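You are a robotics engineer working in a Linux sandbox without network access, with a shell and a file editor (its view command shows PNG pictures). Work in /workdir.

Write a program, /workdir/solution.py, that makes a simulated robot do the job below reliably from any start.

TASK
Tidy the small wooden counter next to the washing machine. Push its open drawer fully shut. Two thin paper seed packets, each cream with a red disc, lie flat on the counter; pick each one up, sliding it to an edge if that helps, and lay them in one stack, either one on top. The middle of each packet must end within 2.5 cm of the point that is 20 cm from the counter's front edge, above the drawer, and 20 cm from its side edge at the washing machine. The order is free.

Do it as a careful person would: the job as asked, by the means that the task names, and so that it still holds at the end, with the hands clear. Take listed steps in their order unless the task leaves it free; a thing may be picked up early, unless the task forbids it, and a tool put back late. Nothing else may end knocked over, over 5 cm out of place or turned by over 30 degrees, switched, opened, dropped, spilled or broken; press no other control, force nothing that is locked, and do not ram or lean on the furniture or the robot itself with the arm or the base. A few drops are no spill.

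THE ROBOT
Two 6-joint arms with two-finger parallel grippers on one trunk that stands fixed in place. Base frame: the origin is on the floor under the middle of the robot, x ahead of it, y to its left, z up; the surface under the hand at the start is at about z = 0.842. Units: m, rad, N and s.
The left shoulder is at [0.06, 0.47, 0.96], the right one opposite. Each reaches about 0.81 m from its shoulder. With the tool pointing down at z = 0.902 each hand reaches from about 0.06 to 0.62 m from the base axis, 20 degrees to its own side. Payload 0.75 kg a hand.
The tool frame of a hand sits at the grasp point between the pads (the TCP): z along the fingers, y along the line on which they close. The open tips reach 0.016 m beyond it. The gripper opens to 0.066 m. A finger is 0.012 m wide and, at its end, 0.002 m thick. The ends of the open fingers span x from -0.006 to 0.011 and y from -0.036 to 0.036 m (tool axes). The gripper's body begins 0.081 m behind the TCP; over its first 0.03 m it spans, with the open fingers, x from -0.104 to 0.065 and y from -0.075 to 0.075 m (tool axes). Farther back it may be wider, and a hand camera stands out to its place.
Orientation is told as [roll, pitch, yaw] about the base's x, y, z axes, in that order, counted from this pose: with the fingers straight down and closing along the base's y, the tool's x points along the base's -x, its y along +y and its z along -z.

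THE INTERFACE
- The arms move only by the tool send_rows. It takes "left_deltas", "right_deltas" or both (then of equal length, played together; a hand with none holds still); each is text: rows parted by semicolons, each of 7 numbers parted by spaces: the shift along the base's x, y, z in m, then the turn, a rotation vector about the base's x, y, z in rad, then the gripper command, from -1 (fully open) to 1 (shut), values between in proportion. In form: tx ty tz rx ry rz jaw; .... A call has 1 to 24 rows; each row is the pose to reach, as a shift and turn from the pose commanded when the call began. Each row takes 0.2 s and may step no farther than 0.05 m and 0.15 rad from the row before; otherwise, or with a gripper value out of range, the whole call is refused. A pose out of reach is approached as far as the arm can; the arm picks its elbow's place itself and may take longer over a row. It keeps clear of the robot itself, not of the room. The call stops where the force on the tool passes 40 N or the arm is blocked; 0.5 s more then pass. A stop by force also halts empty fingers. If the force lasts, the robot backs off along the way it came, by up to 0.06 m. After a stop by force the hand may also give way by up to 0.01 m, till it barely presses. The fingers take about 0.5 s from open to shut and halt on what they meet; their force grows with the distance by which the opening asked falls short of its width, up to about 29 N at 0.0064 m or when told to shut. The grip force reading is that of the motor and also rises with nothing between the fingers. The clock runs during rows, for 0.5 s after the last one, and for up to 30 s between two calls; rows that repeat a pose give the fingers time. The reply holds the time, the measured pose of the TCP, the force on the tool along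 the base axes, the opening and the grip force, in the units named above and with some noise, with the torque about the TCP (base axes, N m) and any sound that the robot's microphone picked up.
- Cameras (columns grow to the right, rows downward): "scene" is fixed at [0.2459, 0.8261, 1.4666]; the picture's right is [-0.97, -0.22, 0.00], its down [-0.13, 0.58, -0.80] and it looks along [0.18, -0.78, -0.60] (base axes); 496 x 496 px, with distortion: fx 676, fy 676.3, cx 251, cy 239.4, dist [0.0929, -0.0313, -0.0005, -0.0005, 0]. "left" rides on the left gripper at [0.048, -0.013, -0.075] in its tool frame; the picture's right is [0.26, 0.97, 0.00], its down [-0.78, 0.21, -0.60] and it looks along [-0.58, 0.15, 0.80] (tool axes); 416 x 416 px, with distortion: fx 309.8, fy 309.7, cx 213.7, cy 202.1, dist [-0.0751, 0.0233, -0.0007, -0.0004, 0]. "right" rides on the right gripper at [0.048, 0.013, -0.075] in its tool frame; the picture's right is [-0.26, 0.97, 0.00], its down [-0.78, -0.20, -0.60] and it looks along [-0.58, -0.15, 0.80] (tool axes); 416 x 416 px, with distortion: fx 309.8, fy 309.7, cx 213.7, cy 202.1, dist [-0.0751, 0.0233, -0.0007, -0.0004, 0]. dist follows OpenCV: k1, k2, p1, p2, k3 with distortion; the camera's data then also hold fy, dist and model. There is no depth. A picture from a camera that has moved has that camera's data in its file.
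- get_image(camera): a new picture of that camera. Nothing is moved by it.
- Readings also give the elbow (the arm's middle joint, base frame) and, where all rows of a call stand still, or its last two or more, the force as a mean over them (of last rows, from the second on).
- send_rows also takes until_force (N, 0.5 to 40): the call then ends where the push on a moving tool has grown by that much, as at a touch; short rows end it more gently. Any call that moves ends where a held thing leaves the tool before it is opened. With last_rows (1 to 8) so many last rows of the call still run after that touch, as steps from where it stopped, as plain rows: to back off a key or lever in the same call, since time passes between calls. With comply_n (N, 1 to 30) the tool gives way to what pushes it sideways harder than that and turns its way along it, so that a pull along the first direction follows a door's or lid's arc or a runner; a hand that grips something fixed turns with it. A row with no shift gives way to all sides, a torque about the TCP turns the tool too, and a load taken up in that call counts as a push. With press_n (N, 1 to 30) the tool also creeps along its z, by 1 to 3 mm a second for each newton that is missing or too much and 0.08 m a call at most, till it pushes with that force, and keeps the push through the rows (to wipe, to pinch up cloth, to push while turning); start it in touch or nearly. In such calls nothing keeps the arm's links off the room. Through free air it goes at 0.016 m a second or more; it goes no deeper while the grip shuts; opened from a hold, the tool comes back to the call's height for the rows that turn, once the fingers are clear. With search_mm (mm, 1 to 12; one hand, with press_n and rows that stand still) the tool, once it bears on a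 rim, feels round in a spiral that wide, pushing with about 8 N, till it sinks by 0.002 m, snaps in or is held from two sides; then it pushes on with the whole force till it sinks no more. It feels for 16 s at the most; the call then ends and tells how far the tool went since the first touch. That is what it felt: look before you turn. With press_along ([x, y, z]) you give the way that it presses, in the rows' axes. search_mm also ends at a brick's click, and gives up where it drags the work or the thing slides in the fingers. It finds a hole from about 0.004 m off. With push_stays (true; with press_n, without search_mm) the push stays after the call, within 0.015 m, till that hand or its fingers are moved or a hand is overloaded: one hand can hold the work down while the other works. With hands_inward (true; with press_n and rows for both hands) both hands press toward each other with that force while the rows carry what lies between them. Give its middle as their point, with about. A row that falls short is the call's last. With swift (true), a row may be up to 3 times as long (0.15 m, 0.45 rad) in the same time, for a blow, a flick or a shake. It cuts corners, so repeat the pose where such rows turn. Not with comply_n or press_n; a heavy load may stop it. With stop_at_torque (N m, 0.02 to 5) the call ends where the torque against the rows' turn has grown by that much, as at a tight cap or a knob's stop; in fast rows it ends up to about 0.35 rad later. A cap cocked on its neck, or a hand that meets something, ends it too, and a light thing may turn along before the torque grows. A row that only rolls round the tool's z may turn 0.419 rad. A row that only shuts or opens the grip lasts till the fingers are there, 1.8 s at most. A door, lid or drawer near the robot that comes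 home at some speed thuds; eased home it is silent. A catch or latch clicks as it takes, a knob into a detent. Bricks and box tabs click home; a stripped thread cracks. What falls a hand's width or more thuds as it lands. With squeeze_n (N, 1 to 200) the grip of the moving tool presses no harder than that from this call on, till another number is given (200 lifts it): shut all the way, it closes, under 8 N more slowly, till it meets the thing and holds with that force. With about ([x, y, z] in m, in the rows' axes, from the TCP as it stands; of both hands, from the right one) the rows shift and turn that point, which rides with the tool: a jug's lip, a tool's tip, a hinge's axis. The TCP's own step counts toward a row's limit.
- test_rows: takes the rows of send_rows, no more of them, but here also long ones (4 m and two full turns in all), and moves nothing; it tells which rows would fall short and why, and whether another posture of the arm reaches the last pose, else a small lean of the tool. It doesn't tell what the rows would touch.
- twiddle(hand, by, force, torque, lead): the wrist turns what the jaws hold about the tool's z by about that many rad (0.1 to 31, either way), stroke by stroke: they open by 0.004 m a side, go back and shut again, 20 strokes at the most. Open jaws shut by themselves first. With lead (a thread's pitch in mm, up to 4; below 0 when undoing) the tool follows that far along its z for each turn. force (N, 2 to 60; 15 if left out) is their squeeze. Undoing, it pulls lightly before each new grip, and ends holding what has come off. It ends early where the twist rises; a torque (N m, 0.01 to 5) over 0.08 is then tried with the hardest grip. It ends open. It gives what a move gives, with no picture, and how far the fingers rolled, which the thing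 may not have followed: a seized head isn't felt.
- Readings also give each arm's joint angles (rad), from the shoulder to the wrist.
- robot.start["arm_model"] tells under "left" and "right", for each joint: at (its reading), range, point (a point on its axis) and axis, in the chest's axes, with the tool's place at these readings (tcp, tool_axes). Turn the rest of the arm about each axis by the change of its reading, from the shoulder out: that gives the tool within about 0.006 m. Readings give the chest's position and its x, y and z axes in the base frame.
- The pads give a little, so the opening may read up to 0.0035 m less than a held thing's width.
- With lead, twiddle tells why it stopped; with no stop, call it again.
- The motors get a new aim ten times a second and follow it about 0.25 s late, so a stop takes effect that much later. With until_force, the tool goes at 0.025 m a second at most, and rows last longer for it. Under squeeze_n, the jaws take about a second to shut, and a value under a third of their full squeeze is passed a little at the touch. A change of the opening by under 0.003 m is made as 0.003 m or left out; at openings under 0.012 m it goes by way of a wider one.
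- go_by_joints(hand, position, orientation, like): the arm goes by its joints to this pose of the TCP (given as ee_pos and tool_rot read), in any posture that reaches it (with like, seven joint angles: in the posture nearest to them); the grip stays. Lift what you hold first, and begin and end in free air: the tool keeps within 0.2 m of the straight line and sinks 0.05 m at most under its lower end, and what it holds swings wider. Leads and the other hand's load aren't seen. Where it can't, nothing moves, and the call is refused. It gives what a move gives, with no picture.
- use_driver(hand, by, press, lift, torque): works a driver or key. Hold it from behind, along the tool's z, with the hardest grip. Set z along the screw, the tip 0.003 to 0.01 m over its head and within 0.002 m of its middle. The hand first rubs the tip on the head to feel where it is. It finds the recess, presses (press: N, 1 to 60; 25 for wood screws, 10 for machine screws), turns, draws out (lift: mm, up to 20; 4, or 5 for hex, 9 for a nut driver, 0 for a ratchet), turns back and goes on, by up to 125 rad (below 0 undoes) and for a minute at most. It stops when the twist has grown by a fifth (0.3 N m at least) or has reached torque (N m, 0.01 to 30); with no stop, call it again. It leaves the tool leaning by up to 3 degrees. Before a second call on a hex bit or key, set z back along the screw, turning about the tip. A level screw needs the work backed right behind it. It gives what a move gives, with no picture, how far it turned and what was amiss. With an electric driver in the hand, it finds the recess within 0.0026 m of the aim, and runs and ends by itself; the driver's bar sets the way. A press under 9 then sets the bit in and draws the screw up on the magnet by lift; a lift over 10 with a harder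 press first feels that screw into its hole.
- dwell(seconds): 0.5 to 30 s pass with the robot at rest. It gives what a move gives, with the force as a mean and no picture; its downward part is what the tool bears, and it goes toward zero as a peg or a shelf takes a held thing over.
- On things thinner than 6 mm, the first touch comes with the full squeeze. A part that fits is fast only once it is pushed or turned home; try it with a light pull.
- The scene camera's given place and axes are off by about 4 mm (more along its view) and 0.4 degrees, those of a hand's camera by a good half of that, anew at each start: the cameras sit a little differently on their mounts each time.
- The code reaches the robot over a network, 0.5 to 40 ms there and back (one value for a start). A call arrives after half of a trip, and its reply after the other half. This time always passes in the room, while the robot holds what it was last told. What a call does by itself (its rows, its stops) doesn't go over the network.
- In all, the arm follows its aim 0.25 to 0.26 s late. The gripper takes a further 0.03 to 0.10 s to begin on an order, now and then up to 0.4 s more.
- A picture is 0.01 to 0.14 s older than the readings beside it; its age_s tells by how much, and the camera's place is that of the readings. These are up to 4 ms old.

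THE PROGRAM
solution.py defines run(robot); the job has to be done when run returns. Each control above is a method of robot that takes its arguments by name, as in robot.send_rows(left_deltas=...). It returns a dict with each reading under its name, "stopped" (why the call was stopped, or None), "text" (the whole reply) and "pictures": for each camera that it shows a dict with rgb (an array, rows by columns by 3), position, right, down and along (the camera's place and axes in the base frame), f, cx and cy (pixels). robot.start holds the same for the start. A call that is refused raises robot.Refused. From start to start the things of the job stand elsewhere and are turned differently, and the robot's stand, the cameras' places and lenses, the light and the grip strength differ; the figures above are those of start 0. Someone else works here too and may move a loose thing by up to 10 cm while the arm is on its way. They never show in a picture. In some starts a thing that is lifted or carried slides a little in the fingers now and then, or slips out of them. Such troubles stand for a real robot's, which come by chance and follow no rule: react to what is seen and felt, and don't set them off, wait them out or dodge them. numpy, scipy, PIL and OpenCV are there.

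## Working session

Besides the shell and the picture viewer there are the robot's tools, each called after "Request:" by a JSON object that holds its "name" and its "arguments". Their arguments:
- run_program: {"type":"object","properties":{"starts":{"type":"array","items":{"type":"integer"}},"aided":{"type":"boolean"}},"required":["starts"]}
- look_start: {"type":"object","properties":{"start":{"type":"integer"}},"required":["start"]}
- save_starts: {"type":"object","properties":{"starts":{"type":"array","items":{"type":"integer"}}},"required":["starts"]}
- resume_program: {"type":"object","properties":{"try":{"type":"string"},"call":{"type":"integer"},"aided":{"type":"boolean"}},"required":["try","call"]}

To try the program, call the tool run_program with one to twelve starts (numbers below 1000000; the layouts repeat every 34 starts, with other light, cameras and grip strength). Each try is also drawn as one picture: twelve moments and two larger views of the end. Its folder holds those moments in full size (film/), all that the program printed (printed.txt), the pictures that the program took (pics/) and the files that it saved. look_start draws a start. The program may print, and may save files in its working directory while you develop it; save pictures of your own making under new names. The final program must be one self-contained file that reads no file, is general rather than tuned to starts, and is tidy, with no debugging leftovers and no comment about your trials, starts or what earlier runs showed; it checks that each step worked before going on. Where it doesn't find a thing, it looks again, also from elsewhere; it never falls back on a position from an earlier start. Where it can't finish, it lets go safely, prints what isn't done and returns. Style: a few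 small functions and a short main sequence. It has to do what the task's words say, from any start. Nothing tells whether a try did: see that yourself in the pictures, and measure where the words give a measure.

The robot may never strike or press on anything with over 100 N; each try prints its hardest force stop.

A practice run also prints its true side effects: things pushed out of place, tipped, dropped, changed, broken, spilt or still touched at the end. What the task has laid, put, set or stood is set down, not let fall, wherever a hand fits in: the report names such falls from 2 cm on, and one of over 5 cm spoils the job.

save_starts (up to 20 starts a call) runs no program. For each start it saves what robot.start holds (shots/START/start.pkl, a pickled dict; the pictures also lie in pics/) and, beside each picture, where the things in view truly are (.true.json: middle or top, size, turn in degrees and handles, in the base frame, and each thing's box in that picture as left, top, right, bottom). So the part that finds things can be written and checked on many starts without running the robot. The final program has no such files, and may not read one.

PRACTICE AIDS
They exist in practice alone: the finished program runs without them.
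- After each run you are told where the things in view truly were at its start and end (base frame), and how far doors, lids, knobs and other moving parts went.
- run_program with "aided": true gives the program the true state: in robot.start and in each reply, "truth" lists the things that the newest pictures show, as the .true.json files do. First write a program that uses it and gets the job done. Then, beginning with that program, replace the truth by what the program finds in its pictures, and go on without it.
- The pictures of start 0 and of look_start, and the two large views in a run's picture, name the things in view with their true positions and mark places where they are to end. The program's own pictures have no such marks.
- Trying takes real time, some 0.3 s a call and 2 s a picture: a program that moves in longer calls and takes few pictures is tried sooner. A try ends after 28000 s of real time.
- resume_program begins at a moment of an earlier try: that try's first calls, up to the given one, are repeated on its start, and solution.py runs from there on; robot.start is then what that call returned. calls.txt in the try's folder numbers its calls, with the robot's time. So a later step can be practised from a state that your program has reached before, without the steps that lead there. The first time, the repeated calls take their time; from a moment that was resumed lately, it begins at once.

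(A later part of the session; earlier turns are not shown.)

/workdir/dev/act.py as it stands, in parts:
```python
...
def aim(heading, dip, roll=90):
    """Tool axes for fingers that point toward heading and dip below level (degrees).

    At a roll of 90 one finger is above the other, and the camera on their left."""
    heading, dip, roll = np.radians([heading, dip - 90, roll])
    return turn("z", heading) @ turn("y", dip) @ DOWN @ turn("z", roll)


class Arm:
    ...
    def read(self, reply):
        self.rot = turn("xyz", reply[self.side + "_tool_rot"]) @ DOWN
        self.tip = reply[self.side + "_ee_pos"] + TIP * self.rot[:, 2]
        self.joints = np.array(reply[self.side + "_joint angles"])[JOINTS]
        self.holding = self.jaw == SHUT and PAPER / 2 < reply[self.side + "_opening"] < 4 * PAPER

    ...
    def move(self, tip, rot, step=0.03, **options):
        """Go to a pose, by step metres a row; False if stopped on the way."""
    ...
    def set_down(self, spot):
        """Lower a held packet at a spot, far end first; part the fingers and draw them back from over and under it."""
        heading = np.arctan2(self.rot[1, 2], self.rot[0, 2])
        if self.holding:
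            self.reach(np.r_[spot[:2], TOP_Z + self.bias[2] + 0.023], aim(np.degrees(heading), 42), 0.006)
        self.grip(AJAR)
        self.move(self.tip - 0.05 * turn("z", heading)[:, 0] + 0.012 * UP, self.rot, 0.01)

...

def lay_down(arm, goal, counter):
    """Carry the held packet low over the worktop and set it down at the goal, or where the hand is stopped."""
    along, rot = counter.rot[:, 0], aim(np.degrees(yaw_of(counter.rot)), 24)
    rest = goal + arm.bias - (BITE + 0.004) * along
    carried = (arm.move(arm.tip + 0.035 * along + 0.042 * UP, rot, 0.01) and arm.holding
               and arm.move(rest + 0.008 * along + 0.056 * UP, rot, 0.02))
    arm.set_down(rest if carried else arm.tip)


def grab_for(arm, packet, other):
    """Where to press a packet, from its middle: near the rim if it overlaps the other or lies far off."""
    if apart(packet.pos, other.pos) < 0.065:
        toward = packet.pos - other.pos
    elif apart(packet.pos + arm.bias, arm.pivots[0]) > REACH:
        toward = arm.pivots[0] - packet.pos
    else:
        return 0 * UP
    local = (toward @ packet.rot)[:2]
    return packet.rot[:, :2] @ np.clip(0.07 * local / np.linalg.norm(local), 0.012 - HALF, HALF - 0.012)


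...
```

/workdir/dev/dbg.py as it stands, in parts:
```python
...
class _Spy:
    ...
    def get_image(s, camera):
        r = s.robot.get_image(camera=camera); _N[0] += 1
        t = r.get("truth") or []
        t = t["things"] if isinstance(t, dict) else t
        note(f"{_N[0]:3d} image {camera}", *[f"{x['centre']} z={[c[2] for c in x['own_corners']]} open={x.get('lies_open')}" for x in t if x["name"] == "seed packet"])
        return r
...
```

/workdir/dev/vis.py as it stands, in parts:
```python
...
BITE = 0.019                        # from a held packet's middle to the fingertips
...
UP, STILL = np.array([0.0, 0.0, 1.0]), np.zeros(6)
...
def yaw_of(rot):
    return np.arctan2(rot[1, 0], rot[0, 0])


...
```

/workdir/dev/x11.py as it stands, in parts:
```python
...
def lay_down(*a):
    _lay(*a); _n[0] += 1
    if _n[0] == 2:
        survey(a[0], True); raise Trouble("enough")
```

```bash
cd /workdir && cat dev/vis.py; cat mk.sh; ls dev; ls runs | tail -20
```

```text
"""Push the counter's drawer shut and stack the two seed packets on its worktop.

The scene camera gives the places of things relative to the counter; the hand's camera and the
fingertips' touch tie those to the arm's readings. Each packet is slid until one end overhangs the
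front edge, pinched there and laid at the goal. After every step the counter is looked over afresh,
and the next step is chosen from what is seen.
"""
from collections import namedtuple
from itertools import chain

import cv2
import numpy as np
from scipy.ndimage import gaussian_filter1d
from scipy.optimize import least_squares
from scipy.spatial.transform import Rotation

# The furniture and the packets (m).
TOP_Z = 0.855                       # worktop height
SLAB = 0.020                        # thickness of the worktop
PANEL_TOP = 0.030                   # top of the drawer's front panel, below the worktop
PANEL = 0.018                       # thickness of that panel
HALF = np.array([0.045, 0.030])     # half length and width of a packet
PAPER = 0.0012                      # its thickness
DISC = np.array([0.0202, 0.0180])   # half axes of the printed disc
DISC_AT = 0.0072                    # the disc's middle, along the packet from its middle

# The job (m). Depth counts from the counter's front edge, side leftward from its edge at the washing machine.
GOAL = (0.20, -0.20)                # depth and side of the stack
BRINK = 0.013                       # depth of a packet's middle when its end overhangs for the pinch
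LANE = (-0.27, -0.14)               # the stretch of the front edge where the hand has room to pinch
BITE = 0.019                        # from a held packet's middle to the fingertips
REACH = 0.73                        # how far from the shoulder the fingertips press with ease

# The robot.
UP, STILL = np.array([0.0, 0.0, 1.0]), np.zeros(6)
DOWN = np.diag([-1.0, 1.0, -1.0])   # tool axes with the fingers straight down
TIP = 0.016                         # fingertips beyond the TCP
OPEN, AJAR, SHUT = -1.0, 0.0, 1.0
JOINTS = [0, 1, 3, 4, 5, 6]         # the readings that belong to moving joints
PLAY = np.array([3, 16, 9, 4, 3, 4]) / 1000     # how far friction makes each joint trail its command (rad)
PARKING = [(0.24, 0.19, -50), (0.16, 0.12, -72)]    # x, y and heading of the left hand out of the scene camera's way
PRESS = dict(press_n=4, press_along=[0, 0, -1])

Packet = namedtuple("Packet", "pos rot support")    # support: share of its outline that was seen; 0 if only a guess
Front = namedtuple("Front", "corner rot")


class Trouble(Exception):
    """The job cannot go on."""


def turn(axis, angle):
    return Rotation.from_euler(axis, angle).as_matrix()


def yaw_of(rot):
    return np.arctan2(rot[1, 0], rot[0, 0])


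def apart(a, b):
    return np.linalg.norm((a - b)[:2])


def on_counter(counter, depth, side):
    return counter.corner + counter.rot @ [depth, side, PAPER]


def depth_and_side(counter, pos):
    return ((pos - counter.corner) @ counter.rot)[:2]


def skew(packet, counter):
    """Angle from the counter's depth to the packet's length, either end first."""
    return (yaw_of(counter.rot.T @ packet.rot) + np.pi / 2) % np.pi - np.pi / 2


# ---------------------------------------------------------------- seeing

class View:
    """One picture with its camera model."""

    def __init__(self, pic):
        self.rgb = np.asarray(pic["rgb"], np.float32) + 1
        self.origin = np.array(pic["position"], float)
        self.axes = np.array([pic["right"], pic["down"], pic["along"]], float)
        self.focal = np.array([pic["f"], pic.get("fy", pic["f"])])
        self.centre = np.array([pic["cx"], pic["cy"]])
        self.dist = np.array(pic.get("dist", np.zeros(5)), float)

    def colours(self, points):
        """Colours seen at a 2-D array of points; black outside the picture."""
        local = (points - self.origin) @ self.axes.T
        x, y = np.moveaxis(np.clip(local[..., :2] / np.maximum(local[..., 2:], 1e-6), -1.5, 1.5), -1, 0)
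        k1, k2, p1, p2, k3 = self.dist
        r = x * x + y * y
        gain = 1 + r * (k1 + r * (k2 + r * k3))
        u = (x * gain + 2 * p1 * x * y + p2 * (r + 2 * x * x)) * self.focal[0] + self.centre[0]
        v = (y * gain + 2 * p2 * x * y + p1 * (r + 2 * y * y)) * self.focal[1] + self.centre[1]
        return cv2.remap(self.rgb, u.astype(np.float32), v.astype(np.float32), cv2.INTER_LINEAR,
                         borderValue=(1, 1, 1))

    def patch(self, origin, rot, xs, ys):
        """The picture rectified onto a grid in the x-y plane of a frame."""
        return self.colours(origin + xs[:, None, None] * rot[:, 0] + ys[None, :, None] * rot[:, 1])

    def on_top(self, pixels):
        """Where the rays through these pixels meet the worktop's plane."""
        flat = ((np.asarray(pixels, float) - self.centre) / self.focal).reshape(-1, 1, 2)
        flat = cv2.undistortPoints(flat, np.eye(3), self.dist).reshape(-1, 2)
        rays = np.c_[flat, np.ones(len(flat))] @ self.axes
        return self.origin + rays * ((TOP_Z + PAPER - self.origin[2]) / np.minimum(rays[:, 2:], -1e-6))


def blueness(rgb):
    return rgb[..., 2] / rgb[..., 0]


def greenness(rgb):
    return rgb[..., 1] / rgb[..., 0]


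def is_red(rgb):
    return (greenness(rgb) < 0.52) & (rgb[..., 2] > 0.6 * rgb[..., 1]) & (rgb[..., 0] > 60)


def red_discs(view):
    """Middles of the red patches that could be a packet's disc."""
    found = []
    for contour in cv2.findContours(is_red(view.rgb).astype(np.uint8), cv2.RETR_EXTERNAL, cv2.CHAIN_APPROX_NONE)[0]:
        rim = np.clip(view.on_top(contour.reshape(-1, 2))[:, :2], -9, 9).astype(np.float32)
        middle, radius = cv2.minEnclosingCircle(rim)
        if 0.012 < radius < 0.035 and cv2.contourArea(rim) > 0.3 * np.pi * radius ** 2:
            found.append(np.r_[middle, TOP_Z + PAPER])
    return found


def packet_outline():
    """Points on a packet's rim and disc, their outward normals, and which lie on the disc."""
    rim = [([u, s * HALF[1], 0], [0, s, 0]) for s in (1, -1) for u in np.linspace(-0.04, 0.04, 21)]
    rim += [([s * HALF[0], v, 0], [s, 0, 0]) for s in (1, -1) for v in np.linspace(-0.025, 0.025, 14)]
    spokes = [turn("z", a)[:, 0] for a in np.radians(np.arange(0, 360, 10))]
    disc = [([DISC_AT, 0, 0] + np.r_[DISC, 0] * d, d) for d in spokes]
    points, normals = np.array(rim + disc).transpose(1, 0, 2)
    return points, normals, np.arange(len(points)) >= len(rim)


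POINTS, NORMALS, ON_DISC = packet_outline()


def rough_packet(view, disc):
    """The likeliest yaw of the paper round a disc, and the blueness of paper and wood there."""
    grid = np.linspace(-0.08, 0.08, 81)
    rgb = view.patch(disc, np.eye(3), grid, grid)
    x, y = np.meshgrid(grid, grid, indexing="ij")
    blue, away = blueness(rgb), np.hypot(x, y)
    lit = (rgb[..., 0] > 0.45 * rgb[40, 40, 0]) & (greenness(rgb) > 0.62)
    if min((lit & (away < 0.032)).sum(), (lit & (away > 0.055)).sum()) < 30:
        return None
    paper, wood = np.median(blue[lit & (away < 0.032)]), np.percentile(blue[lit & (away > 0.055)], 20)
    if paper < wood + 0.12:
        return None
    likeness = lit * (np.clip((blue - wood) / (paper - wood), 0, 1) - 0.5)

    def cover(a):
        u, v = x * np.cos(a) + y * np.sin(a), y * np.cos(a) - x * np.sin(a)
        return likeness[(abs(u + DISC_AT) < HALF[0]) & (abs(v) < HALF[1])].sum()

    return max(np.radians(np.arange(0, 360, 4)), key=cover), paper, wood


def outline_edges(view, pos, rot, reach, paper, wood):
    """Which outline points have their colour step within reach, and where those steps are."""
    steps = np.linspace(-reach, reach, 41)
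    rgb = view.colours((POINTS[:, None] + NORMALS[:, None] * steps[:, None]) @ rot.T + pos)
    inner, outer = rgb[:, :4].mean(1), rgb[:, -4:].mean(1)
    rim = (abs(blueness(inner) - paper) < 0.4 * (paper - wood)) & (abs(blueness(outer) - wood) < 0.45 * (paper - wood))
    good = np.where(ON_DISC, is_red(inner) & (greenness(outer) > 0.8), rim & (inner[:, 2] > outer[:, 2]))
    good &= rgb[..., 0].min(1) > np.maximum(30, 0.45 * rgb[..., 0].max(1))
    which = np.flatnonzero(good)
    level = np.where(ON_DISC[:, None], rgb[..., 1], rgb[..., 2])[which]
    start, end = level[:, :4].mean(1, keepdims=True), level[:, -4:].mean(1, keepdims=True)
    share = np.clip(((level - end) / (start - end) - 0.5) * 3 + 0.5, 0, 1)
    offset = (share.mean(1) - 0.5) * 41 * (steps[1] - steps[0])
    return which, (POINTS[which] + NORMALS[which] * offset[:, None]) @ rot.T + pos


def fit_packet(view, disc, yaw, paper, wood, free):
    """Fit the packet's outline. With free, its height and tilt too, which absorb a hand camera's errors."""
    def pose(x):
        z, roll, pitch = x[3:] if free else (0, 0, 0)
        return np.r_[x[:2], disc[2] + z], turn("xy", [roll, pitch]) @ turn("z", x[2])

    def misfit(x, which, seen):
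        pos, rot = pose(x)
        eye, rays = (view.origin - pos) @ rot, (seen - view.origin) @ rot
        drop = PAPER * (~ON_DISC[which] & (((eye - POINTS[which]) * NORMALS[which]).sum(1) > 0))
        hit = eye - rays * ((eye[2] + drop) / rays[:, 2])[:, None]
        off_disc = (np.linalg.norm((hit[:, :2] - [DISC_AT, 0]) / DISC, axis=1) - 1) * DISC.mean()
        off_rim = ((hit - POINTS[which]) * NORMALS[which]).sum(1)
        return np.r_[np.where(ON_DISC[which], off_disc, off_rim) / 0.0005, x[4:] / 0.06]

    x = np.r_[(disc - turn("z", yaw)[:, 0] * DISC_AT)[:2], yaw, [0, 0, 0] if free else []]
    for reach in (0.010, 0.008, 0.006, 0.005):
        which, seen = outline_edges(view, *pose(x), reach, paper, wood)
        if min(ON_DISC[which].sum(), (~ON_DISC[which]).sum()) < 8:
            return None
        fit = least_squares(misfit, x, args=(which, seen), loss="soft_l1", x_scale="jac", max_nfev=15)
        x = fit.x
    return Packet(*pose(x), np.sum(abs(fit.fun[:len(which)]) < 2.5) / len(POINTS))


def lettering(view, packet):
    """How much darker the band with the lettering is than the paper beside it: tells the two ends apart."""
    lines = np.array([-0.032, -0.030, -0.028, -0.020])
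    red = view.patch(packet.pos, packet.rot, lines, np.linspace(-0.02, 0.02, 21))[..., 0]
    shown = red[3] > 0.6 * red[3].max()
    return np.clip(1 - red[:3, shown].mean() / red[3, shown].mean(), 0, 0.2)


def find_packets(view, free=False):
    """The two packets at most that a picture shows, the clearer one first."""
    found = []
    for disc in red_discs(view):
        rough = rough_packet(view, disc)
        if rough:
            fits = [fit_packet(view, disc, rough[0] + flip, *rough[1:], free) for flip in (0, np.pi)]
            best = max(filter(None, fits), key=lambda p: p.support + 2 * lettering(view, p), default=None)
            if best and best.support > 0.35:
                found.append(best)
    return sorted(found, key=lambda p: -p.support)[:2]


def packet_under(view, top):
    """The packet that top hides: the middle of all the paper that shows lies halfway between the two."""
    grid = np.linspace(-0.1, 0.1, 201)
    rgb = view.patch(top.pos, np.eye(3), grid, grid)
    blue, core = blueness(rgb), np.hypot(*np.meshgrid(grid, grid)) < HALF[1]
    paper, wood = np.median(blue[core & ~is_red(rgb)]), np.median(blue)
    covered = core | is_red(rgb) | (blue > (paper + wood) / 2)
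    outlines = cv2.findContours(covered.astype(np.uint8), cv2.RETR_EXTERNAL, cv2.CHAIN_APPROX_NONE)[0]
    area = cv2.moments(max(outlines, key=lambda outline: cv2.pointPolygonTest(outline, (100, 100), False)))
    middle = np.interp([area["m01"] / area["m00"], area["m10"] / area["m00"]], np.arange(len(grid)), grid)
    return Packet(top.pos + 2 * np.r_[middle, 0], top.rot, 0)


def wood_edge(view, origin, yaw, sideways, wood, shade):
    """Going from origin along yaw: how clearly the wood ends in a straight line, and how far off.

    With shade, wood in shadow counts as beyond the edge."""
    ahead = np.arange(0, 0.6, 0.001)
    rgb = view.patch(origin, turn("z", yaw), ahead, sideways)
    inner, outer = rgb[:-8], rgb[8:]
    step = 2 * (blueness(outer) - blueness(inner)) + shade * np.log(inner[..., 0] / outer[..., 0])
    valid = (blueness(inner) < blueness(wood) + 0.15) & (inner[..., 0] > wood[0] * (0.65 if shade else 0.1))
    valid &= outer[..., 0] > (10 if shade else 0.6 * wood[0])
    score = gaussian_filter1d((np.tanh(np.maximum(step, 0)) * valid).mean(1), 1.5)
    return score.max(), ahead[score.argmax() + 4]


def find_front(view, drawer):
    """Frame at the corner of the worktop by the washing machine, or of the open drawer's front; x points inward."""
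    rgb = view.patch(TOP_Z * UP, np.eye(3), np.arange(0.5, 0.8, 0.005), np.arange(-0.1, 0.3, 0.005))
    woody = (blueness(rgb) < 0.7) & (greenness(rgb) > 0.65) & (rgb[..., 0] > 60)
    if woody.mean() < 0.2:
        return None
    wood, inside = np.median(rgb[woody], axis=0), np.array([0.75, 0.05, TOP_Z - drawer * PANEL_TOP])
    across, back = np.arange(-0.35, 0.35, 0.007), np.arange(0.02, 0.38, 0.004) + 0.1 * drawer
    clear_front, distance, yaw = max((*wood_edge(view, inside, np.pi + a, across, wood, not drawer), a)
                                     for a in np.radians(np.arange(-12, 12.1, 0.5)))
    rot = turn("z", yaw)
    eye = (view.origin - inside) @ rot + [distance, 0, 0]
    distance += PANEL if drawer else SLAB * min(eye[0], 0) / eye[2]    # from in front, the slab's lower edge shows
    front = np.r_[(inside - distance * rot[:, 0])[:2], TOP_Z]
    clear_side, distance = wood_edge(view, front, yaw + np.pi / 2, -back, wood, True)
    return Front(front + distance * rot[:, 1], rot) if min(clear_front, clear_side) > 0.05 else None
#!/bin/bash
cd /workdir; cat dev/vis.py dev/act.py dev/dbg.py "$@" > solution.py; python3 -m py_compile solution.py
a.py
act.py
act_v1.py
act_v2.py
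b.py
c.py
cam.py
d.py
dbg.py
dbg_v1.py
e1.py
e2.py
e3.py
e4.py
e5.py
final_v3.py
gap.py
handview.py
kin.py
lay.py
lib.py
lift.py
m0.png
m1.png
m2.png
mkx.py
mont.py
occ.py
play.py
q5.py
scen.py
story.py
sum.py
tab.py
tmp.png
under.py
v.png
v1.png
vis.py
vis_v1.py
vis_v2.py
x1.py
x10.py
x11.py
x2.py
x3.py
x9.py
023_start272185
023_start306222
023_start340259
023_start374296
023_start408333
023_start442370
023_start476407
024_start510035
024_start527070
024_start544106
024_start561141
024_start578177
024_start595212
024_start612248
024_start629283
024_start646319
024_start663354
024_start680390
024_start697425
025_start612248
```

```bash
cd /workdir && ls runs/024_start612248 runs/024_start612248/pics | head -80; sed -n 84,102p runs/024_start612248/calls.txt | cut -c1-260; cat dev/dbg.py; cat dev/x11.py
```

```text
runs/024_start612248:
calls.txt
film
film.png
pics
printed.txt
solution.py

runs/024_start612248/pics:
000_left.json
000_left.png
000_right.json
000_right.png
000_scene.json
000_scene.png
007_scene.json
007_scene.png
025_scene.json
025_scene.png
027_scene.json
027_scene.png
030_left.json
030_left.png
034_scene.json
034_scene.png
037_left.json
037_left.png
049_scene.json
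049_scene.png
052_left.json
052_left.png
068_scene.json
068_scene.png
071_left.json
071_left.png
075_scene.json
075_scene.png
078_left.json
078_left.png
090_scene.json
090_scene.png
093_left.json
093_left.png
104_scene.json
104_scene.png
107_left.json
107_left.png
121_scene.json
121_scene.png
124_left.json
124_left.png
136_scene.json
136_scene.png
139_left.json
139_left.png
142_scene.json
142_scene.png
145_left.json
145_left.png
157_scene.json
157_scene.png
160_left.json
160_left.png
170_scene.json
170_scene.png
173_left.json
173_left.png
176_scene.json
176_scene.png
179_left.json
179_left.png
189_scene.json
189_scene.png
192_left.json
192_left.png
205_scene.json
205_scene.png
208_left.json
208_left.png
218_scene.json
84 154.5 s get_image
85 157.8 s send_rows
86 158.7 s send_rows
87 158.7 s get_image
88 159.8 s send_rows
89 161.4 s send_rows
90 163.5 s send_rows
91 165.0 s send_rows
92 167.1 s send_rows
93 170.4 s send_rows
94 172.5 s send_rows
95 174.2 s send_rows
96 176.2 s send_rows
97 177.5 s send_rows
98 180.2 s send_rows
99 180.2 s get_image
100 183.0 s send_rows
101 183.9 s send_rows
102 183.9 s get_image


# ---- development hooks
import pickle, sys, traceback
np.set_printoptions(precision=4, suppress=True, linewidth=250)
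_LOG, _N, _C = [], [0], {}
def note(*a):
    _LOG.append(" ".join(str(x) for x in a))
def _who():
    return ">".join(f"{f.name}:{f.lineno}" for f in traceback.extract_stack()[:-2] if f.name not in ("move", "reach", "<genexpr>", "send", "run", "<module>", "_run", "wrapped") and "solution" in f.filename)[-30:]
class _Spy:
    def __init__(s, robot):
        s.robot, s.start, s.Refused = robot, robot.start, robot.Refused
    def send_rows(s, **kw):
        r = s.robot.send_rows(**kw); _N[0] += 1
        side = "left" if "left_deltas" in kw else "right"
        rows = kw[side + "_deltas"].split(";")
        R = turn("xyz", r[side + "_tool_rot"]) @ DOWN; z = R[:, 2]; tip = r[side + "_ee_pos"] + TIP * z
        heard = [l for l in r["text"].split("\n") if l.startswith("heard")]
        note(f"{_N[0]:3d} {r['time']:6.1f} {side[0]} {_who():30s} n={len(rows):2d} tip={tip} h={np.degrees(np.arctan2(z[1], z[0])):.0f} d={np.degrees(np.arcsin(-z[2])):.0f}",
             f"F={np.round(r[side + '_contact_force']).astype(int)} o={r[side + '_opening']} g={r[side + '_gripper_force']:.0f} q={np.round(r[side + '_joint angles'], 2)[[3, 4, 5]]}", *heard, (r["stopped"] or "")[:150])
        return r
    def get_image(s, camera):
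        r = s.robot.get_image(camera=camera); _N[0] += 1
        t = r.get("truth") or []
        t = t["things"] if isinstance(t, dict) else t
        note(f"{_N[0]:3d} image {camera}", *[f"{x['centre']} z={[c[2] for c in x['own_corners']]} open={x.get('lies_open')}" for x in t if x["name"] == "seed packet"])
        return r
def _wrap(name, tell):
    f = globals()[name]
    def wrapped(*a, **k):
        out = f(*a, **k); tell(out, *a, **k); return out
    globals()[name] = wrapped
_mm = lambda v: np.round(np.asarray(v) * 1000).astype(int).tolist()
def _pk(p):
    c = _C.get("counter")
    return _mm(depth_and_side(c, p.pos)) + [round(np.degrees(skew(p, c))), round(float(p.support), 2)] if c else p.pos
_wrap("find_packets", lambda out, *a, **k: note("    found", *[f"{p.pos} yaw={np.degrees(yaw_of(p.rot)):.0f} s={p.support:.2f}" for p in out]))
_wrap("shut_drawer", lambda out, arm: (_C.update(counter=out), note("counter", out.corner, round(np.degrees(yaw_of(out.rot)), 1), "bias", _mm(arm.bias))))
_wrap("survey", lambda out, arm, stacked: note("survey", f"@{_N[0]}", *map(_pk, out)))
_wrap("locate", lambda out, arm, packet, *a: note("bias", "RELOOK" if out is None else _mm(out - packet.pos), "now", _mm(arm.bias)))
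_wrap("slide", lambda out, arm, packet, target, spin=0, grab=0 * UP: note("note slide to", _mm(depth_and_side(_C["counter"], target)), "spin", round(np.degrees(spin)), "grab", _mm(grab), "bias", _mm(arm.bias), "sight", _mm(arm.sight)))
_wrap("pick_up", lambda out, *a: note("note pick", out))
_run = run
def run(robot):
    try:
        _run(_Spy(robot))
    finally:
        open("log.txt", "w").write("\n".join(_LOG) + "\n")
_send = _Spy.send_rows
def _spy_send(s, **kw):
    r = _send(s, **kw)
    if any(f.name == "lay_down" for f in traceback.extract_stack()):
        s.get_image("scene")
    return r
_Spy.send_rows = _spy_send
_lay = lay_down
_n = [0]
def lay_down(*a):
    _lay(*a); _n[0] += 1
    if _n[0] == 2:
        survey(a[0], True); raise Trouble("enough")
```

```bash
cd /workdir && cat > dev/probe.py <<'EOF'
import numpy as np
def run(robot):
    s = robot.start
    print("tcp", s.get("left_ee_pos"), s.get("left_tool_rot"), s.get("left_opening"), s.get("time"))
    for cam in ("scene", "left"):
        r = robot.get_image(camera=cam)
        t = r.get("truth") or []
        t = t["things"] if isinstance(t, dict) else t
        for x in t:
            if x["name"] == "seed packet":
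                print(cam, x["centre"], [[round(v, 3) for v in c] for c in x["own_corners"]])
EOF
cp dev/probe.py solution.py
```

```text
(no output)
```

Request:
{"name": "resume_program", "arguments": {"try": "024_start612248", "call": 93, "aided": true}}

```text
start 612248: the program ran to its end; ended at 170 s after 2 calls; force stops 1, the hardest at 50 N; side effects: seed packet is still touched; picture: runs/026_start612248/film.png
truly, at the start (base frame, m): soap cupboard drawer middle [0.47, -0.02, 0.735], slid to 0.12 (shut 0.0, open 0.336); seed packet middle [0.53, 0.23, 0.856], its own corners [[0.575, 0.199, 0.855], [0.576, 0.259, 0.855], [0.486, 0.261, 0.855], [0.485, 0.201, 0.855]], 100% lying open; folding top top [0.65, -0.02, 0.855], turned -90.0 degrees; seed packet middle [0.52, -0.01, 0.856], its own corners [[0.563, -0.042, 0.855], [0.567, 0.017, 0.855], [0.477, 0.022, 0.855], [0.473, -0.037, 0.855]], 100% lying open; laundry soap bar middle [0.371, 0.133, 0.724], turned -88.0 degrees; laundry soap bar middle [0.371, 0.231, 0.724], turned -88.0 degrees; laundry soap bar middle [0.369, 0.037, 0.724], turned -86.0 degrees; laundry soap bar middle [0.371, -0.059, 0.724], turned -94.0 degrees; washing machine start button middle [0.334, 0.395, 0.76], slid to -0.0 (shut 0.0, open 0.002); laundry soap bar middle [0.37, -0.155, 0.724], turned -86.0 degrees
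truly, at the end (base frame, m): soap cupboard drawer middle [0.59, -0.02, 0.735], slid to -0.0 (shut 0.0, open 0.336); seed packet middle [0.654, 0.125, 0.856], its own corners [[0.682, 0.079, 0.855], [0.707, 0.133, 0.855], [0.625, 0.171, 0.855], [0.6, 0.116, 0.856]], 100% lying open; folding top top [0.65, -0.02, 0.855], turned -90.0 degrees; seed packet middle [0.627, 0.139, 0.896], its own corners [[0.661, 0.107, 0.869], [0.661, 0.167, 0.865], [0.59, 0.17, 0.919], [0.591, 0.11, 0.924]], 84% lying open; washing powder glass middle [0.77, 0.45, 0.903], turned -90.0 degrees; third peg jaw middle [0.757, -0.197, 0.869], turned to -0.0 degrees (shut 0.0, open 9.0); blue clothes peg middle [0.757, -0.199, 0.862], turned 79.0 degrees; second peg jaw middle [0.725, -0.218, 0.869], turned to -0.0 degrees (shut 0.0, open 9.0); sixth peg jaw middle [0.799, -0.21, 0.869], turned to -0.0 degrees (shut 0.0, open 9.0); red clothes peg middle [0.799, -0.213, 0.862], turned 104.0 degrees; ninth peg jaw middle [0.816, -0.208, 0.869], turned to -0.0 degrees (shut 0.0, open 9.0); wooden clothes peg middle [0.816, -0.205, 0.862], turned -77.0 degrees; seventh peg jaw middle [0.764, -0.25, 0.869], turned to -0.0 degrees (shut 0.0, open 9.0); peg basket middle [0.804, -0.23, 0.88], turned -87.0 degrees; fourth peg jaw middle [0.859, -0.201, 0.869], turned to -0.0 degrees (shut 0.0, open 9.0); wooden clothes peg middle [0.858, -0.199, 0.862], turned -66.0 degrees
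truly, parts that move: soap cupboard drawer slides from 0 (shut) to 336 (open) mm: 120 at the start, -0 to 120 on the way, -0 at the end; washing machine start button slides from 0 (shut) to 2 (open) mm: -0 at the start, -0 to -0 on the way, -0 at the end; soap cupboard left door turns from 0 (shut) to 92 (open) degrees: 0 at the start, 0 to 0 on the way, 0 at the end; third peg jaw turns from 0 (shut) to 9 (open) degrees: -0 at the start, -0 to -0 on the way, -0 at the end; second peg jaw turns from 0 (shut) to 9 (open) degrees: -0 at the start, -0 to -0 on the way, -0 at the end; sixth peg jaw turns from 0 (shut) to 9 (open) degrees: -0 at the start, -0 to -0 on the way, -0 at the end; ninth peg jaw turns from 0 (shut) to 9 (open) degrees: -0 at the start, -0 to -0 on the way, -0 at the end; seventh peg jaw turns from 0 (shut) to 9 (open) degrees: -0 at the start, -0 to -0 on the way, -0 at the end
tcp [0.582, 0.1053, 0.9269] [1.142, -0.011, -1.569] 0.0014 170.4
scene [0.654, 0.125, 0.856] [[0.682, 0.079, 0.855], [0.707, 0.133, 0.855], [0.625, 0.171, 0.855], [0.6, 0.116, 0.856]]
scene [0.627, 0.139, 0.896] [[0.661, 0.107, 0.869], [0.66, 0.167, 0.864], [0.589, 0.17, 0.919], [0.59, 0.11, 0.924]]
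left [0.654, 0.125, 0.856] [[0.682, 0.079, 0.855], [0.707, 0.133, 0.855], [0.625, 0.171, 0.855], [0.6, 0.116, 0.856]]
left [0.627, 0.139, 0.896] [[0.661, 0.107, 0.869], [0.66, 0.167, 0.865], [0.589, 0.17, 0.919], [0.591, 0.11, 0.924]]
```

Request:
{"name": "resume_program", "arguments": {"try": "024_start612248", "call": 92, "aided": true}}

```text
start 612248: the program ran to its end; ended at 167 s after 2 calls; force stops 1, the hardest at 50 N; side effects: seed packet is still touched; picture: runs/027_start612248/film.png
truly, at the start (base frame, m): soap cupboard drawer middle [0.47, -0.02, 0.735], slid to 0.12 (shut 0.0, open 0.336); seed packet middle [0.53, 0.23, 0.856], its own corners [[0.575, 0.199, 0.855], [0.576, 0.259, 0.855], [0.486, 0.261, 0.855], [0.485, 0.201, 0.855]], 100% lying open; folding top top [0.65, -0.02, 0.855], turned -90.0 degrees; seed packet middle [0.52, -0.01, 0.856], its own corners [[0.563, -0.042, 0.855], [0.567, 0.017, 0.855], [0.477, 0.022, 0.855], [0.473, -0.037, 0.855]], 100% lying open; laundry soap bar middle [0.371, 0.133, 0.724], turned -88.0 degrees; laundry soap bar middle [0.371, 0.231, 0.724], turned -88.0 degrees; laundry soap bar middle [0.369, 0.037, 0.724], turned -86.0 degrees; laundry soap bar middle [0.371, -0.059, 0.724], turned -94.0 degrees; washing machine start button middle [0.334, 0.395, 0.76], slid to -0.0 (shut 0.0, open 0.002); laundry soap bar middle [0.37, -0.155, 0.724], turned -86.0 degrees
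truly, at the end (base frame, m): soap cupboard drawer middle [0.59, -0.02, 0.735], slid to -0.0 (shut 0.0, open 0.336); seed packet middle [0.618, 0.118, 0.856], its own corners [[0.662, 0.087, 0.855], [0.664, 0.146, 0.855], [0.574, 0.149, 0.855], [0.572, 0.089, 0.856]], 100% lying open; folding top top [0.65, -0.02, 0.855], turned -90.0 degrees; seed packet middle [0.471, 0.05, 0.883], its own corners [[0.506, 0.02, 0.855], [0.507, 0.08, 0.855], [0.433, 0.081, 0.906], [0.435, 0.021, 0.909]], 86% lying open; second peg jaw middle [0.725, -0.218, 0.869], turned to -0.0 degrees (shut 0.0, open 9.0); third peg jaw middle [0.757, -0.197, 0.869], turned to -0.0 degrees (shut 0.0, open 9.0); blue clothes peg middle [0.757, -0.199, 0.862], turned 79.0 degrees; seventh peg jaw middle [0.764, -0.25, 0.869], turned to -0.0 degrees (shut 0.0, open 9.0); sixth peg jaw middle [0.799, -0.21, 0.869], turned to -0.0 degrees (shut 0.0, open 9.0); red clothes peg middle [0.799, -0.213, 0.862], turned 104.0 degrees
truly, parts that move: soap cupboard drawer slides from 0 (shut) to 336 (open) mm: 120 at the start, -0 to 120 on the way, -0 at the end; washing machine start button slides from 0 (shut) to 2 (open) mm: -0 at the start, -0 to -0 on the way, -0 at the end; soap cupboard left door turns from 0 (shut) to 92 (open) degrees: 0 at the start, 0 to 0 on the way, 0 at the end; third peg jaw turns from 0 (shut) to 9 (open) degrees: -0 at the start, -0 to -0 on the way, -0 at the end; second peg jaw turns from 0 (shut) to 9 (open) degrees: -0 at the start, -0 to -0 on the way, -0 at the end; sixth peg jaw turns from 0 (shut) to 9 (open) degrees: -0 at the start, -0 to -0 on the way, -0 at the end; ninth peg jaw turns from 0 (shut) to 9 (open) degrees: -0 at the start, -0 to -0 on the way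, -0 at the end; seventh peg jaw turns from 0 (shut) to 9 (open) degrees: -0 at the start, -0 to -0 on the way, -0 at the end
tcp [0.4247, 0.0175, 0.9143] [1.142, 0.009, -1.571] 0.0014 167.1
scene [0.618, 0.118, 0.856] [[0.662, 0.087, 0.855], [0.664, 0.146, 0.855], [0.574, 0.149, 0.855], [0.572, 0.089, 0.856]]
scene [0.471, 0.05, 0.883] [[0.506, 0.02, 0.855], [0.507, 0.08, 0.855], [0.433, 0.081, 0.906], [0.435, 0.021, 0.909]]
left [0.618, 0.118, 0.856] [[0.662, 0.087, 0.855], [0.664, 0.146, 0.855], [0.574, 0.149, 0.855], [0.572, 0.089, 0.856]]
left [0.471, 0.05, 0.883] [[0.506, 0.02, 0.855], [0.507, 0.08, 0.855], [0.433, 0.081, 0.906], [0.435, 0.021, 0.909]]
```

```bash
cd /workdir && ls runs/027_start612248/pics runs/026_start612248/pics; grep -n "bias\|note\|survey\|counter" runs/025_start612248/log.txt | cut -c1-200; tail -32 runs/025_start612248/log.txt | cut -c1-260
```

```text
runs/026_start612248/pics:
118_scene.json
118_scene.png
119_left.json
119_left.png

runs/027_start612248/pics:
117_scene.json
117_scene.png
118_left.json
118_left.png
20:counter [0.4224 0.333  0.855 ] 0.0 bias [-11, 0, 0]
24:survey @21 [101, -333, -3, 0.97] [112, -90, -1, 0.72]
29:bias RELOOK now [-9, -35, 0]
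30:note slide to [13, -140] spin 1 grab [0, 0, 0] bias [-9, -35, 0] sight 3
35:survey @27 [101, -333, -3, 0.97] [112, -90, -1, 0.72]
40:bias [-6, -34, 5] now [-9, -35, 0]
47:note slide to [13, -140] spin 1 grab [0, 0, 0] bias [-6, -34, 5] sight 0
52:survey @39 [101, -333, -3, 0.97] [12, -142, 1, 0.69]
57:bias [-13, -44, 3] now [-6, -34, 5]
62:note pick True
77:survey @59 [101, -333, -3, 0.97] [208, -196, -3, 0.81]
82:bias RELOOK now [-10, -25, 5]
83:note slide to [13, -270] spin 3 grab [0, 0, 0] bias [-10, -25, 5] sight 0
88:survey @65 [101, -333, -3, 0.96] [208, -196, -3, 0.81]
93:bias [-10, -26, 5] now [-10, -25, 5]
101:note slide to [13, -270] spin 3 grab [0, 0, 0] bias [-10, -26, 5] sight 0
106:survey @78 [208, -196, -3, 0.79] [11, -271, 3, 0.73]
111:bias [-12, -41, 8] now [-10, -26, 5]
116:note pick True
133:survey @100 [201, -187, -3, 0.56] [207, -198, -3, 0.0]
 77  138.6 l ews:411>park:403>_spy_send:671 n= 8 tip=[0.2409 0.1875 0.982 ] h=-52 d=51 F=[  5 -10   1] o=0.0658 g=0 q=[ 2.39 -0.2   0.55] 
 78 image scene [0.626, 0.125, 0.856] z=[0.855, 0.855, 0.855, 0.856] open=1.0 [0.43, 0.051, 0.855] z=[0.855, 0.855, 0.851, 0.852] open=1.0
    found [0.6302 0.1368 0.8562] yaw=-3 s=0.79 [0.433  0.0621 0.8562] yaw=3 s=0.73
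survey @78 [208, -196, -3, 0.79] [11, -271, 3, 0.73]
 79  141.6 l p:528>locate:453>_spy_send:671 n=12 tip=[0.3747 0.0363 0.9437] h=4 d=25 F=[-3 15  2] o=0.0658 g=0 q=[ 1.57 -1.26  1.19] 
 80  142.5 l p:528>locate:455>_spy_send:671 n= 2 tip=[0.3727 0.034  0.9224] h=3 d=25 F=[ 1 -4  4] o=0.0658 g=0 q=[ 1.59 -1.3   1.18] 
 81 image left [0.626, 0.125, 0.856] z=[0.855, 0.855, 0.855, 0.856] open=1.0 [0.43, 0.051, 0.855] z=[0.855, 0.855, 0.851, 0.852] open=1.0
    found [0.4207 0.0208 0.8645] yaw=-3 s=0.82
bias [-12, -41, 8] now [-10, -26, 5]
 82  143.7 l :570>pick_up:533>_spy_send:671 n= 3 tip=[0.3657 0.0167 0.9085] h=3 d=25 F=[-3 17  2] o=0.0658 g=0 q=[ 1.52 -1.28  1.19] 
 83  145.2 l :570>pick_up:533>_spy_send:671 n= 5 tip=[0.3658 0.018  0.8725] h=3 d=25 F=[ 1 -4  5] o=0.0658 g=0 q=[ 1.54 -1.32  1.17] 
 84  147.1 l :570>pick_up:533>_spy_send:671 n= 7 tip=[0.402  0.0204 0.8735] h=3 d=25 F=[-6 14  6] o=0.0658 g=0 q=[ 1.5  -1.35  1.12] 
 85  148.8 l _up:534>grip:366>_spy_send:671 n= 3 tip=[0.4028 0.0196 0.8731] h=3 d=25 F=[-6 15  4] o=0.0014 g=31 q=[ 1.49 -1.35  1.11] 
note pick True
 86  150.8 l 679>lay_down:545>_spy_send:671 n= 7 tip=[0.4371 0.0167 0.9079] h=0 d=24 F=[-2  1 -7] o=0.0014 g=31 q=[ 1.46 -1.38  1.04] 
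 87 image scene [0.626, 0.125, 0.856] z=[0.855, 0.855, 0.855, 0.856] open=1.0 [0.469, 0.048, 0.883] z=[0.857, 0.855, 0.906, 0.91] open=0.9
 88  154.1 l 679>lay_down:546>_spy_send:671 n=14 tip=[0.596  0.1069 0.9211] h=-0 d=25 F=[-13  12   2] o=0.0014 g=32 q=[ 1.4  -1.48  0.73] 
 89 image scene [0.626, 0.125, 0.856] z=[0.855, 0.855, 0.855, 0.856] open=1.0 [0.626, 0.139, 0.897] z=[0.871, 0.865, 0.919, 0.925] open=0.87
 90  156.2 l 547>set_down:393>_spy_send:671 n= 8 tip=[0.5893 0.1076 0.8834] h=0 d=42 F=[-15  14   1] o=0.0014 g=31 q=[ 1.26 -0.92  0.72] 
 91 image scene [0.626, 0.125, 0.856] z=[0.855, 0.855, 0.855, 0.856] open=1.0 [0.619, 0.133, 0.866] z=[0.856, 0.855, 0.887, 0.891] open=0.96
 92  157.6 l own:394>grip:366>_spy_send:671 n= 3 tip=[0.5893 0.1081 0.8824] h=-0 d=42 F=[-9  8  2] o=0.0334 g=0 q=[ 1.26 -0.91  0.72] 
 93 image scene [0.626, 0.125, 0.856] z=[0.855, 0.855, 0.855, 0.856] open=1.0 [0.62, 0.134, 0.862] z=[0.856, 0.855, 0.868, 0.873] open=1.0
 94  159.5 l 547>set_down:395>_spy_send:671 n= 7 tip=[0.5394 0.1081 0.8914] h=0 d=42 F=[ 14 -13  -5] o=0.0334 g=0 q=[ 1.45 -0.98  0.74] 
 95 image scene [0.626, 0.125, 0.856] z=[0.855, 0.855, 0.855, 0.856] open=1.0 [0.619, 0.134, 0.856] z=[0.856, 0.855, 0.855, 0.856] open=1.0
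 96  160.8 l ews:411>park:401>_spy_send:671 n= 4 tip=[0.5273 0.1048 0.947 ] h=-0 d=42 F=[ 2 -1 -7] o=0.0334 g=0 q=[ 1.43 -0.88  0.82] 
 97 image scene [0.626, 0.125, 0.856] z=[0.855, 0.855, 0.855, 0.856] open=1.0 [0.619, 0.134, 0.856] z=[0.856, 0.855, 0.855, 0.856] open=1.0
 98  163.5 l ews:411>park:403>_spy_send:671 n=11 tip=[0.2405 0.1889 0.9824] h=-51 d=52 F=[ 6 -8  1] o=0.066 g=0 q=[ 2.38 -0.22  0.57] 
 99 image scene [0.626, 0.125, 0.856] z=[0.855, 0.855, 0.855, 0.856] open=1.0 [0.619, 0.134, 0.856] z=[0.856, 0.855, 0.855, 0.856] open=1.0
100 image scene [0.626, 0.125, 0.856] z=[0.855, 0.855, 0.855, 0.856] open=1.0 [0.619, 0.134, 0.856] z=[0.856, 0.855, 0.855, 0.856] open=1.0
    found [0.6235 0.1461 0.8562] yaw=-3 s=0.56
survey @100 [201, -187, -3, 0.56] [207, -198, -3, 0.0]
101  164.5 l park:403>_spy_send:671         n= 2 tip=[0.24   0.1908 0.9617] h=-50 d=53 F=[1 1 6] o=0.066 g=0 q=[ 2.42 -0.26  0.52] 
```

```bash
cd /workdir && cp dev/act.py dev/act_v3.py && python3 - <<'EOF'
s = open('dev/act.py').read()
old = s[s.index('def lay_down'):s.index('def grab_for')]
new = '''def lay_down(arm, goal, counter):
    """Carry the held packet, its drooping end just clear, and set it down at the goal or where the hand is stopped."""
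    along, rot = counter.rot[:, 0], aim(np.degrees(yaw_of(counter.rot)), 24)
    rest = goal + arm.bias - (BITE + 0.004) * along
    carried = (arm.move(arm.tip + 0.04 * along + 0.056 * UP, rot, 0.01) and arm.holding
               and arm.move(rest + 0.008 * along + 0.061 * UP, rot, 0.02))
    arm.set_down(rest if carried else arm.tip)


'''
open('dev/act.py', 'w').write(s.replace(old, new))
EOF
awk 'length>120' dev/act.py; ./mk.sh dev/x11.py; cat dev/lift.py
```

```text
import re,glob,sys,numpy as np
for f in sorted(glob.glob(f'runs/{sys.argv[1]}_*/log.txt')):
    prev=None;r=[];q5=9
    for l in open(f):
        m=re.match(r'\s*(\d+)\s+([\d.]+) l (\S*)\s+n=\s*(\d+) tip=\[([^]]*)\].*q=\[([^]]*)\]',l)
        if m:
            t=np.array(list(map(float,m.group(5).split()))); q5=min(q5,abs(float(m.group(6).split()[2])))
            if 'lift_off' in m.group(3): r.append(str(np.round((t-prev)*1000).astype(int).tolist()).replace(', ',' '))
            prev=t
    print(f.split('/')[1],q5,*r)
```

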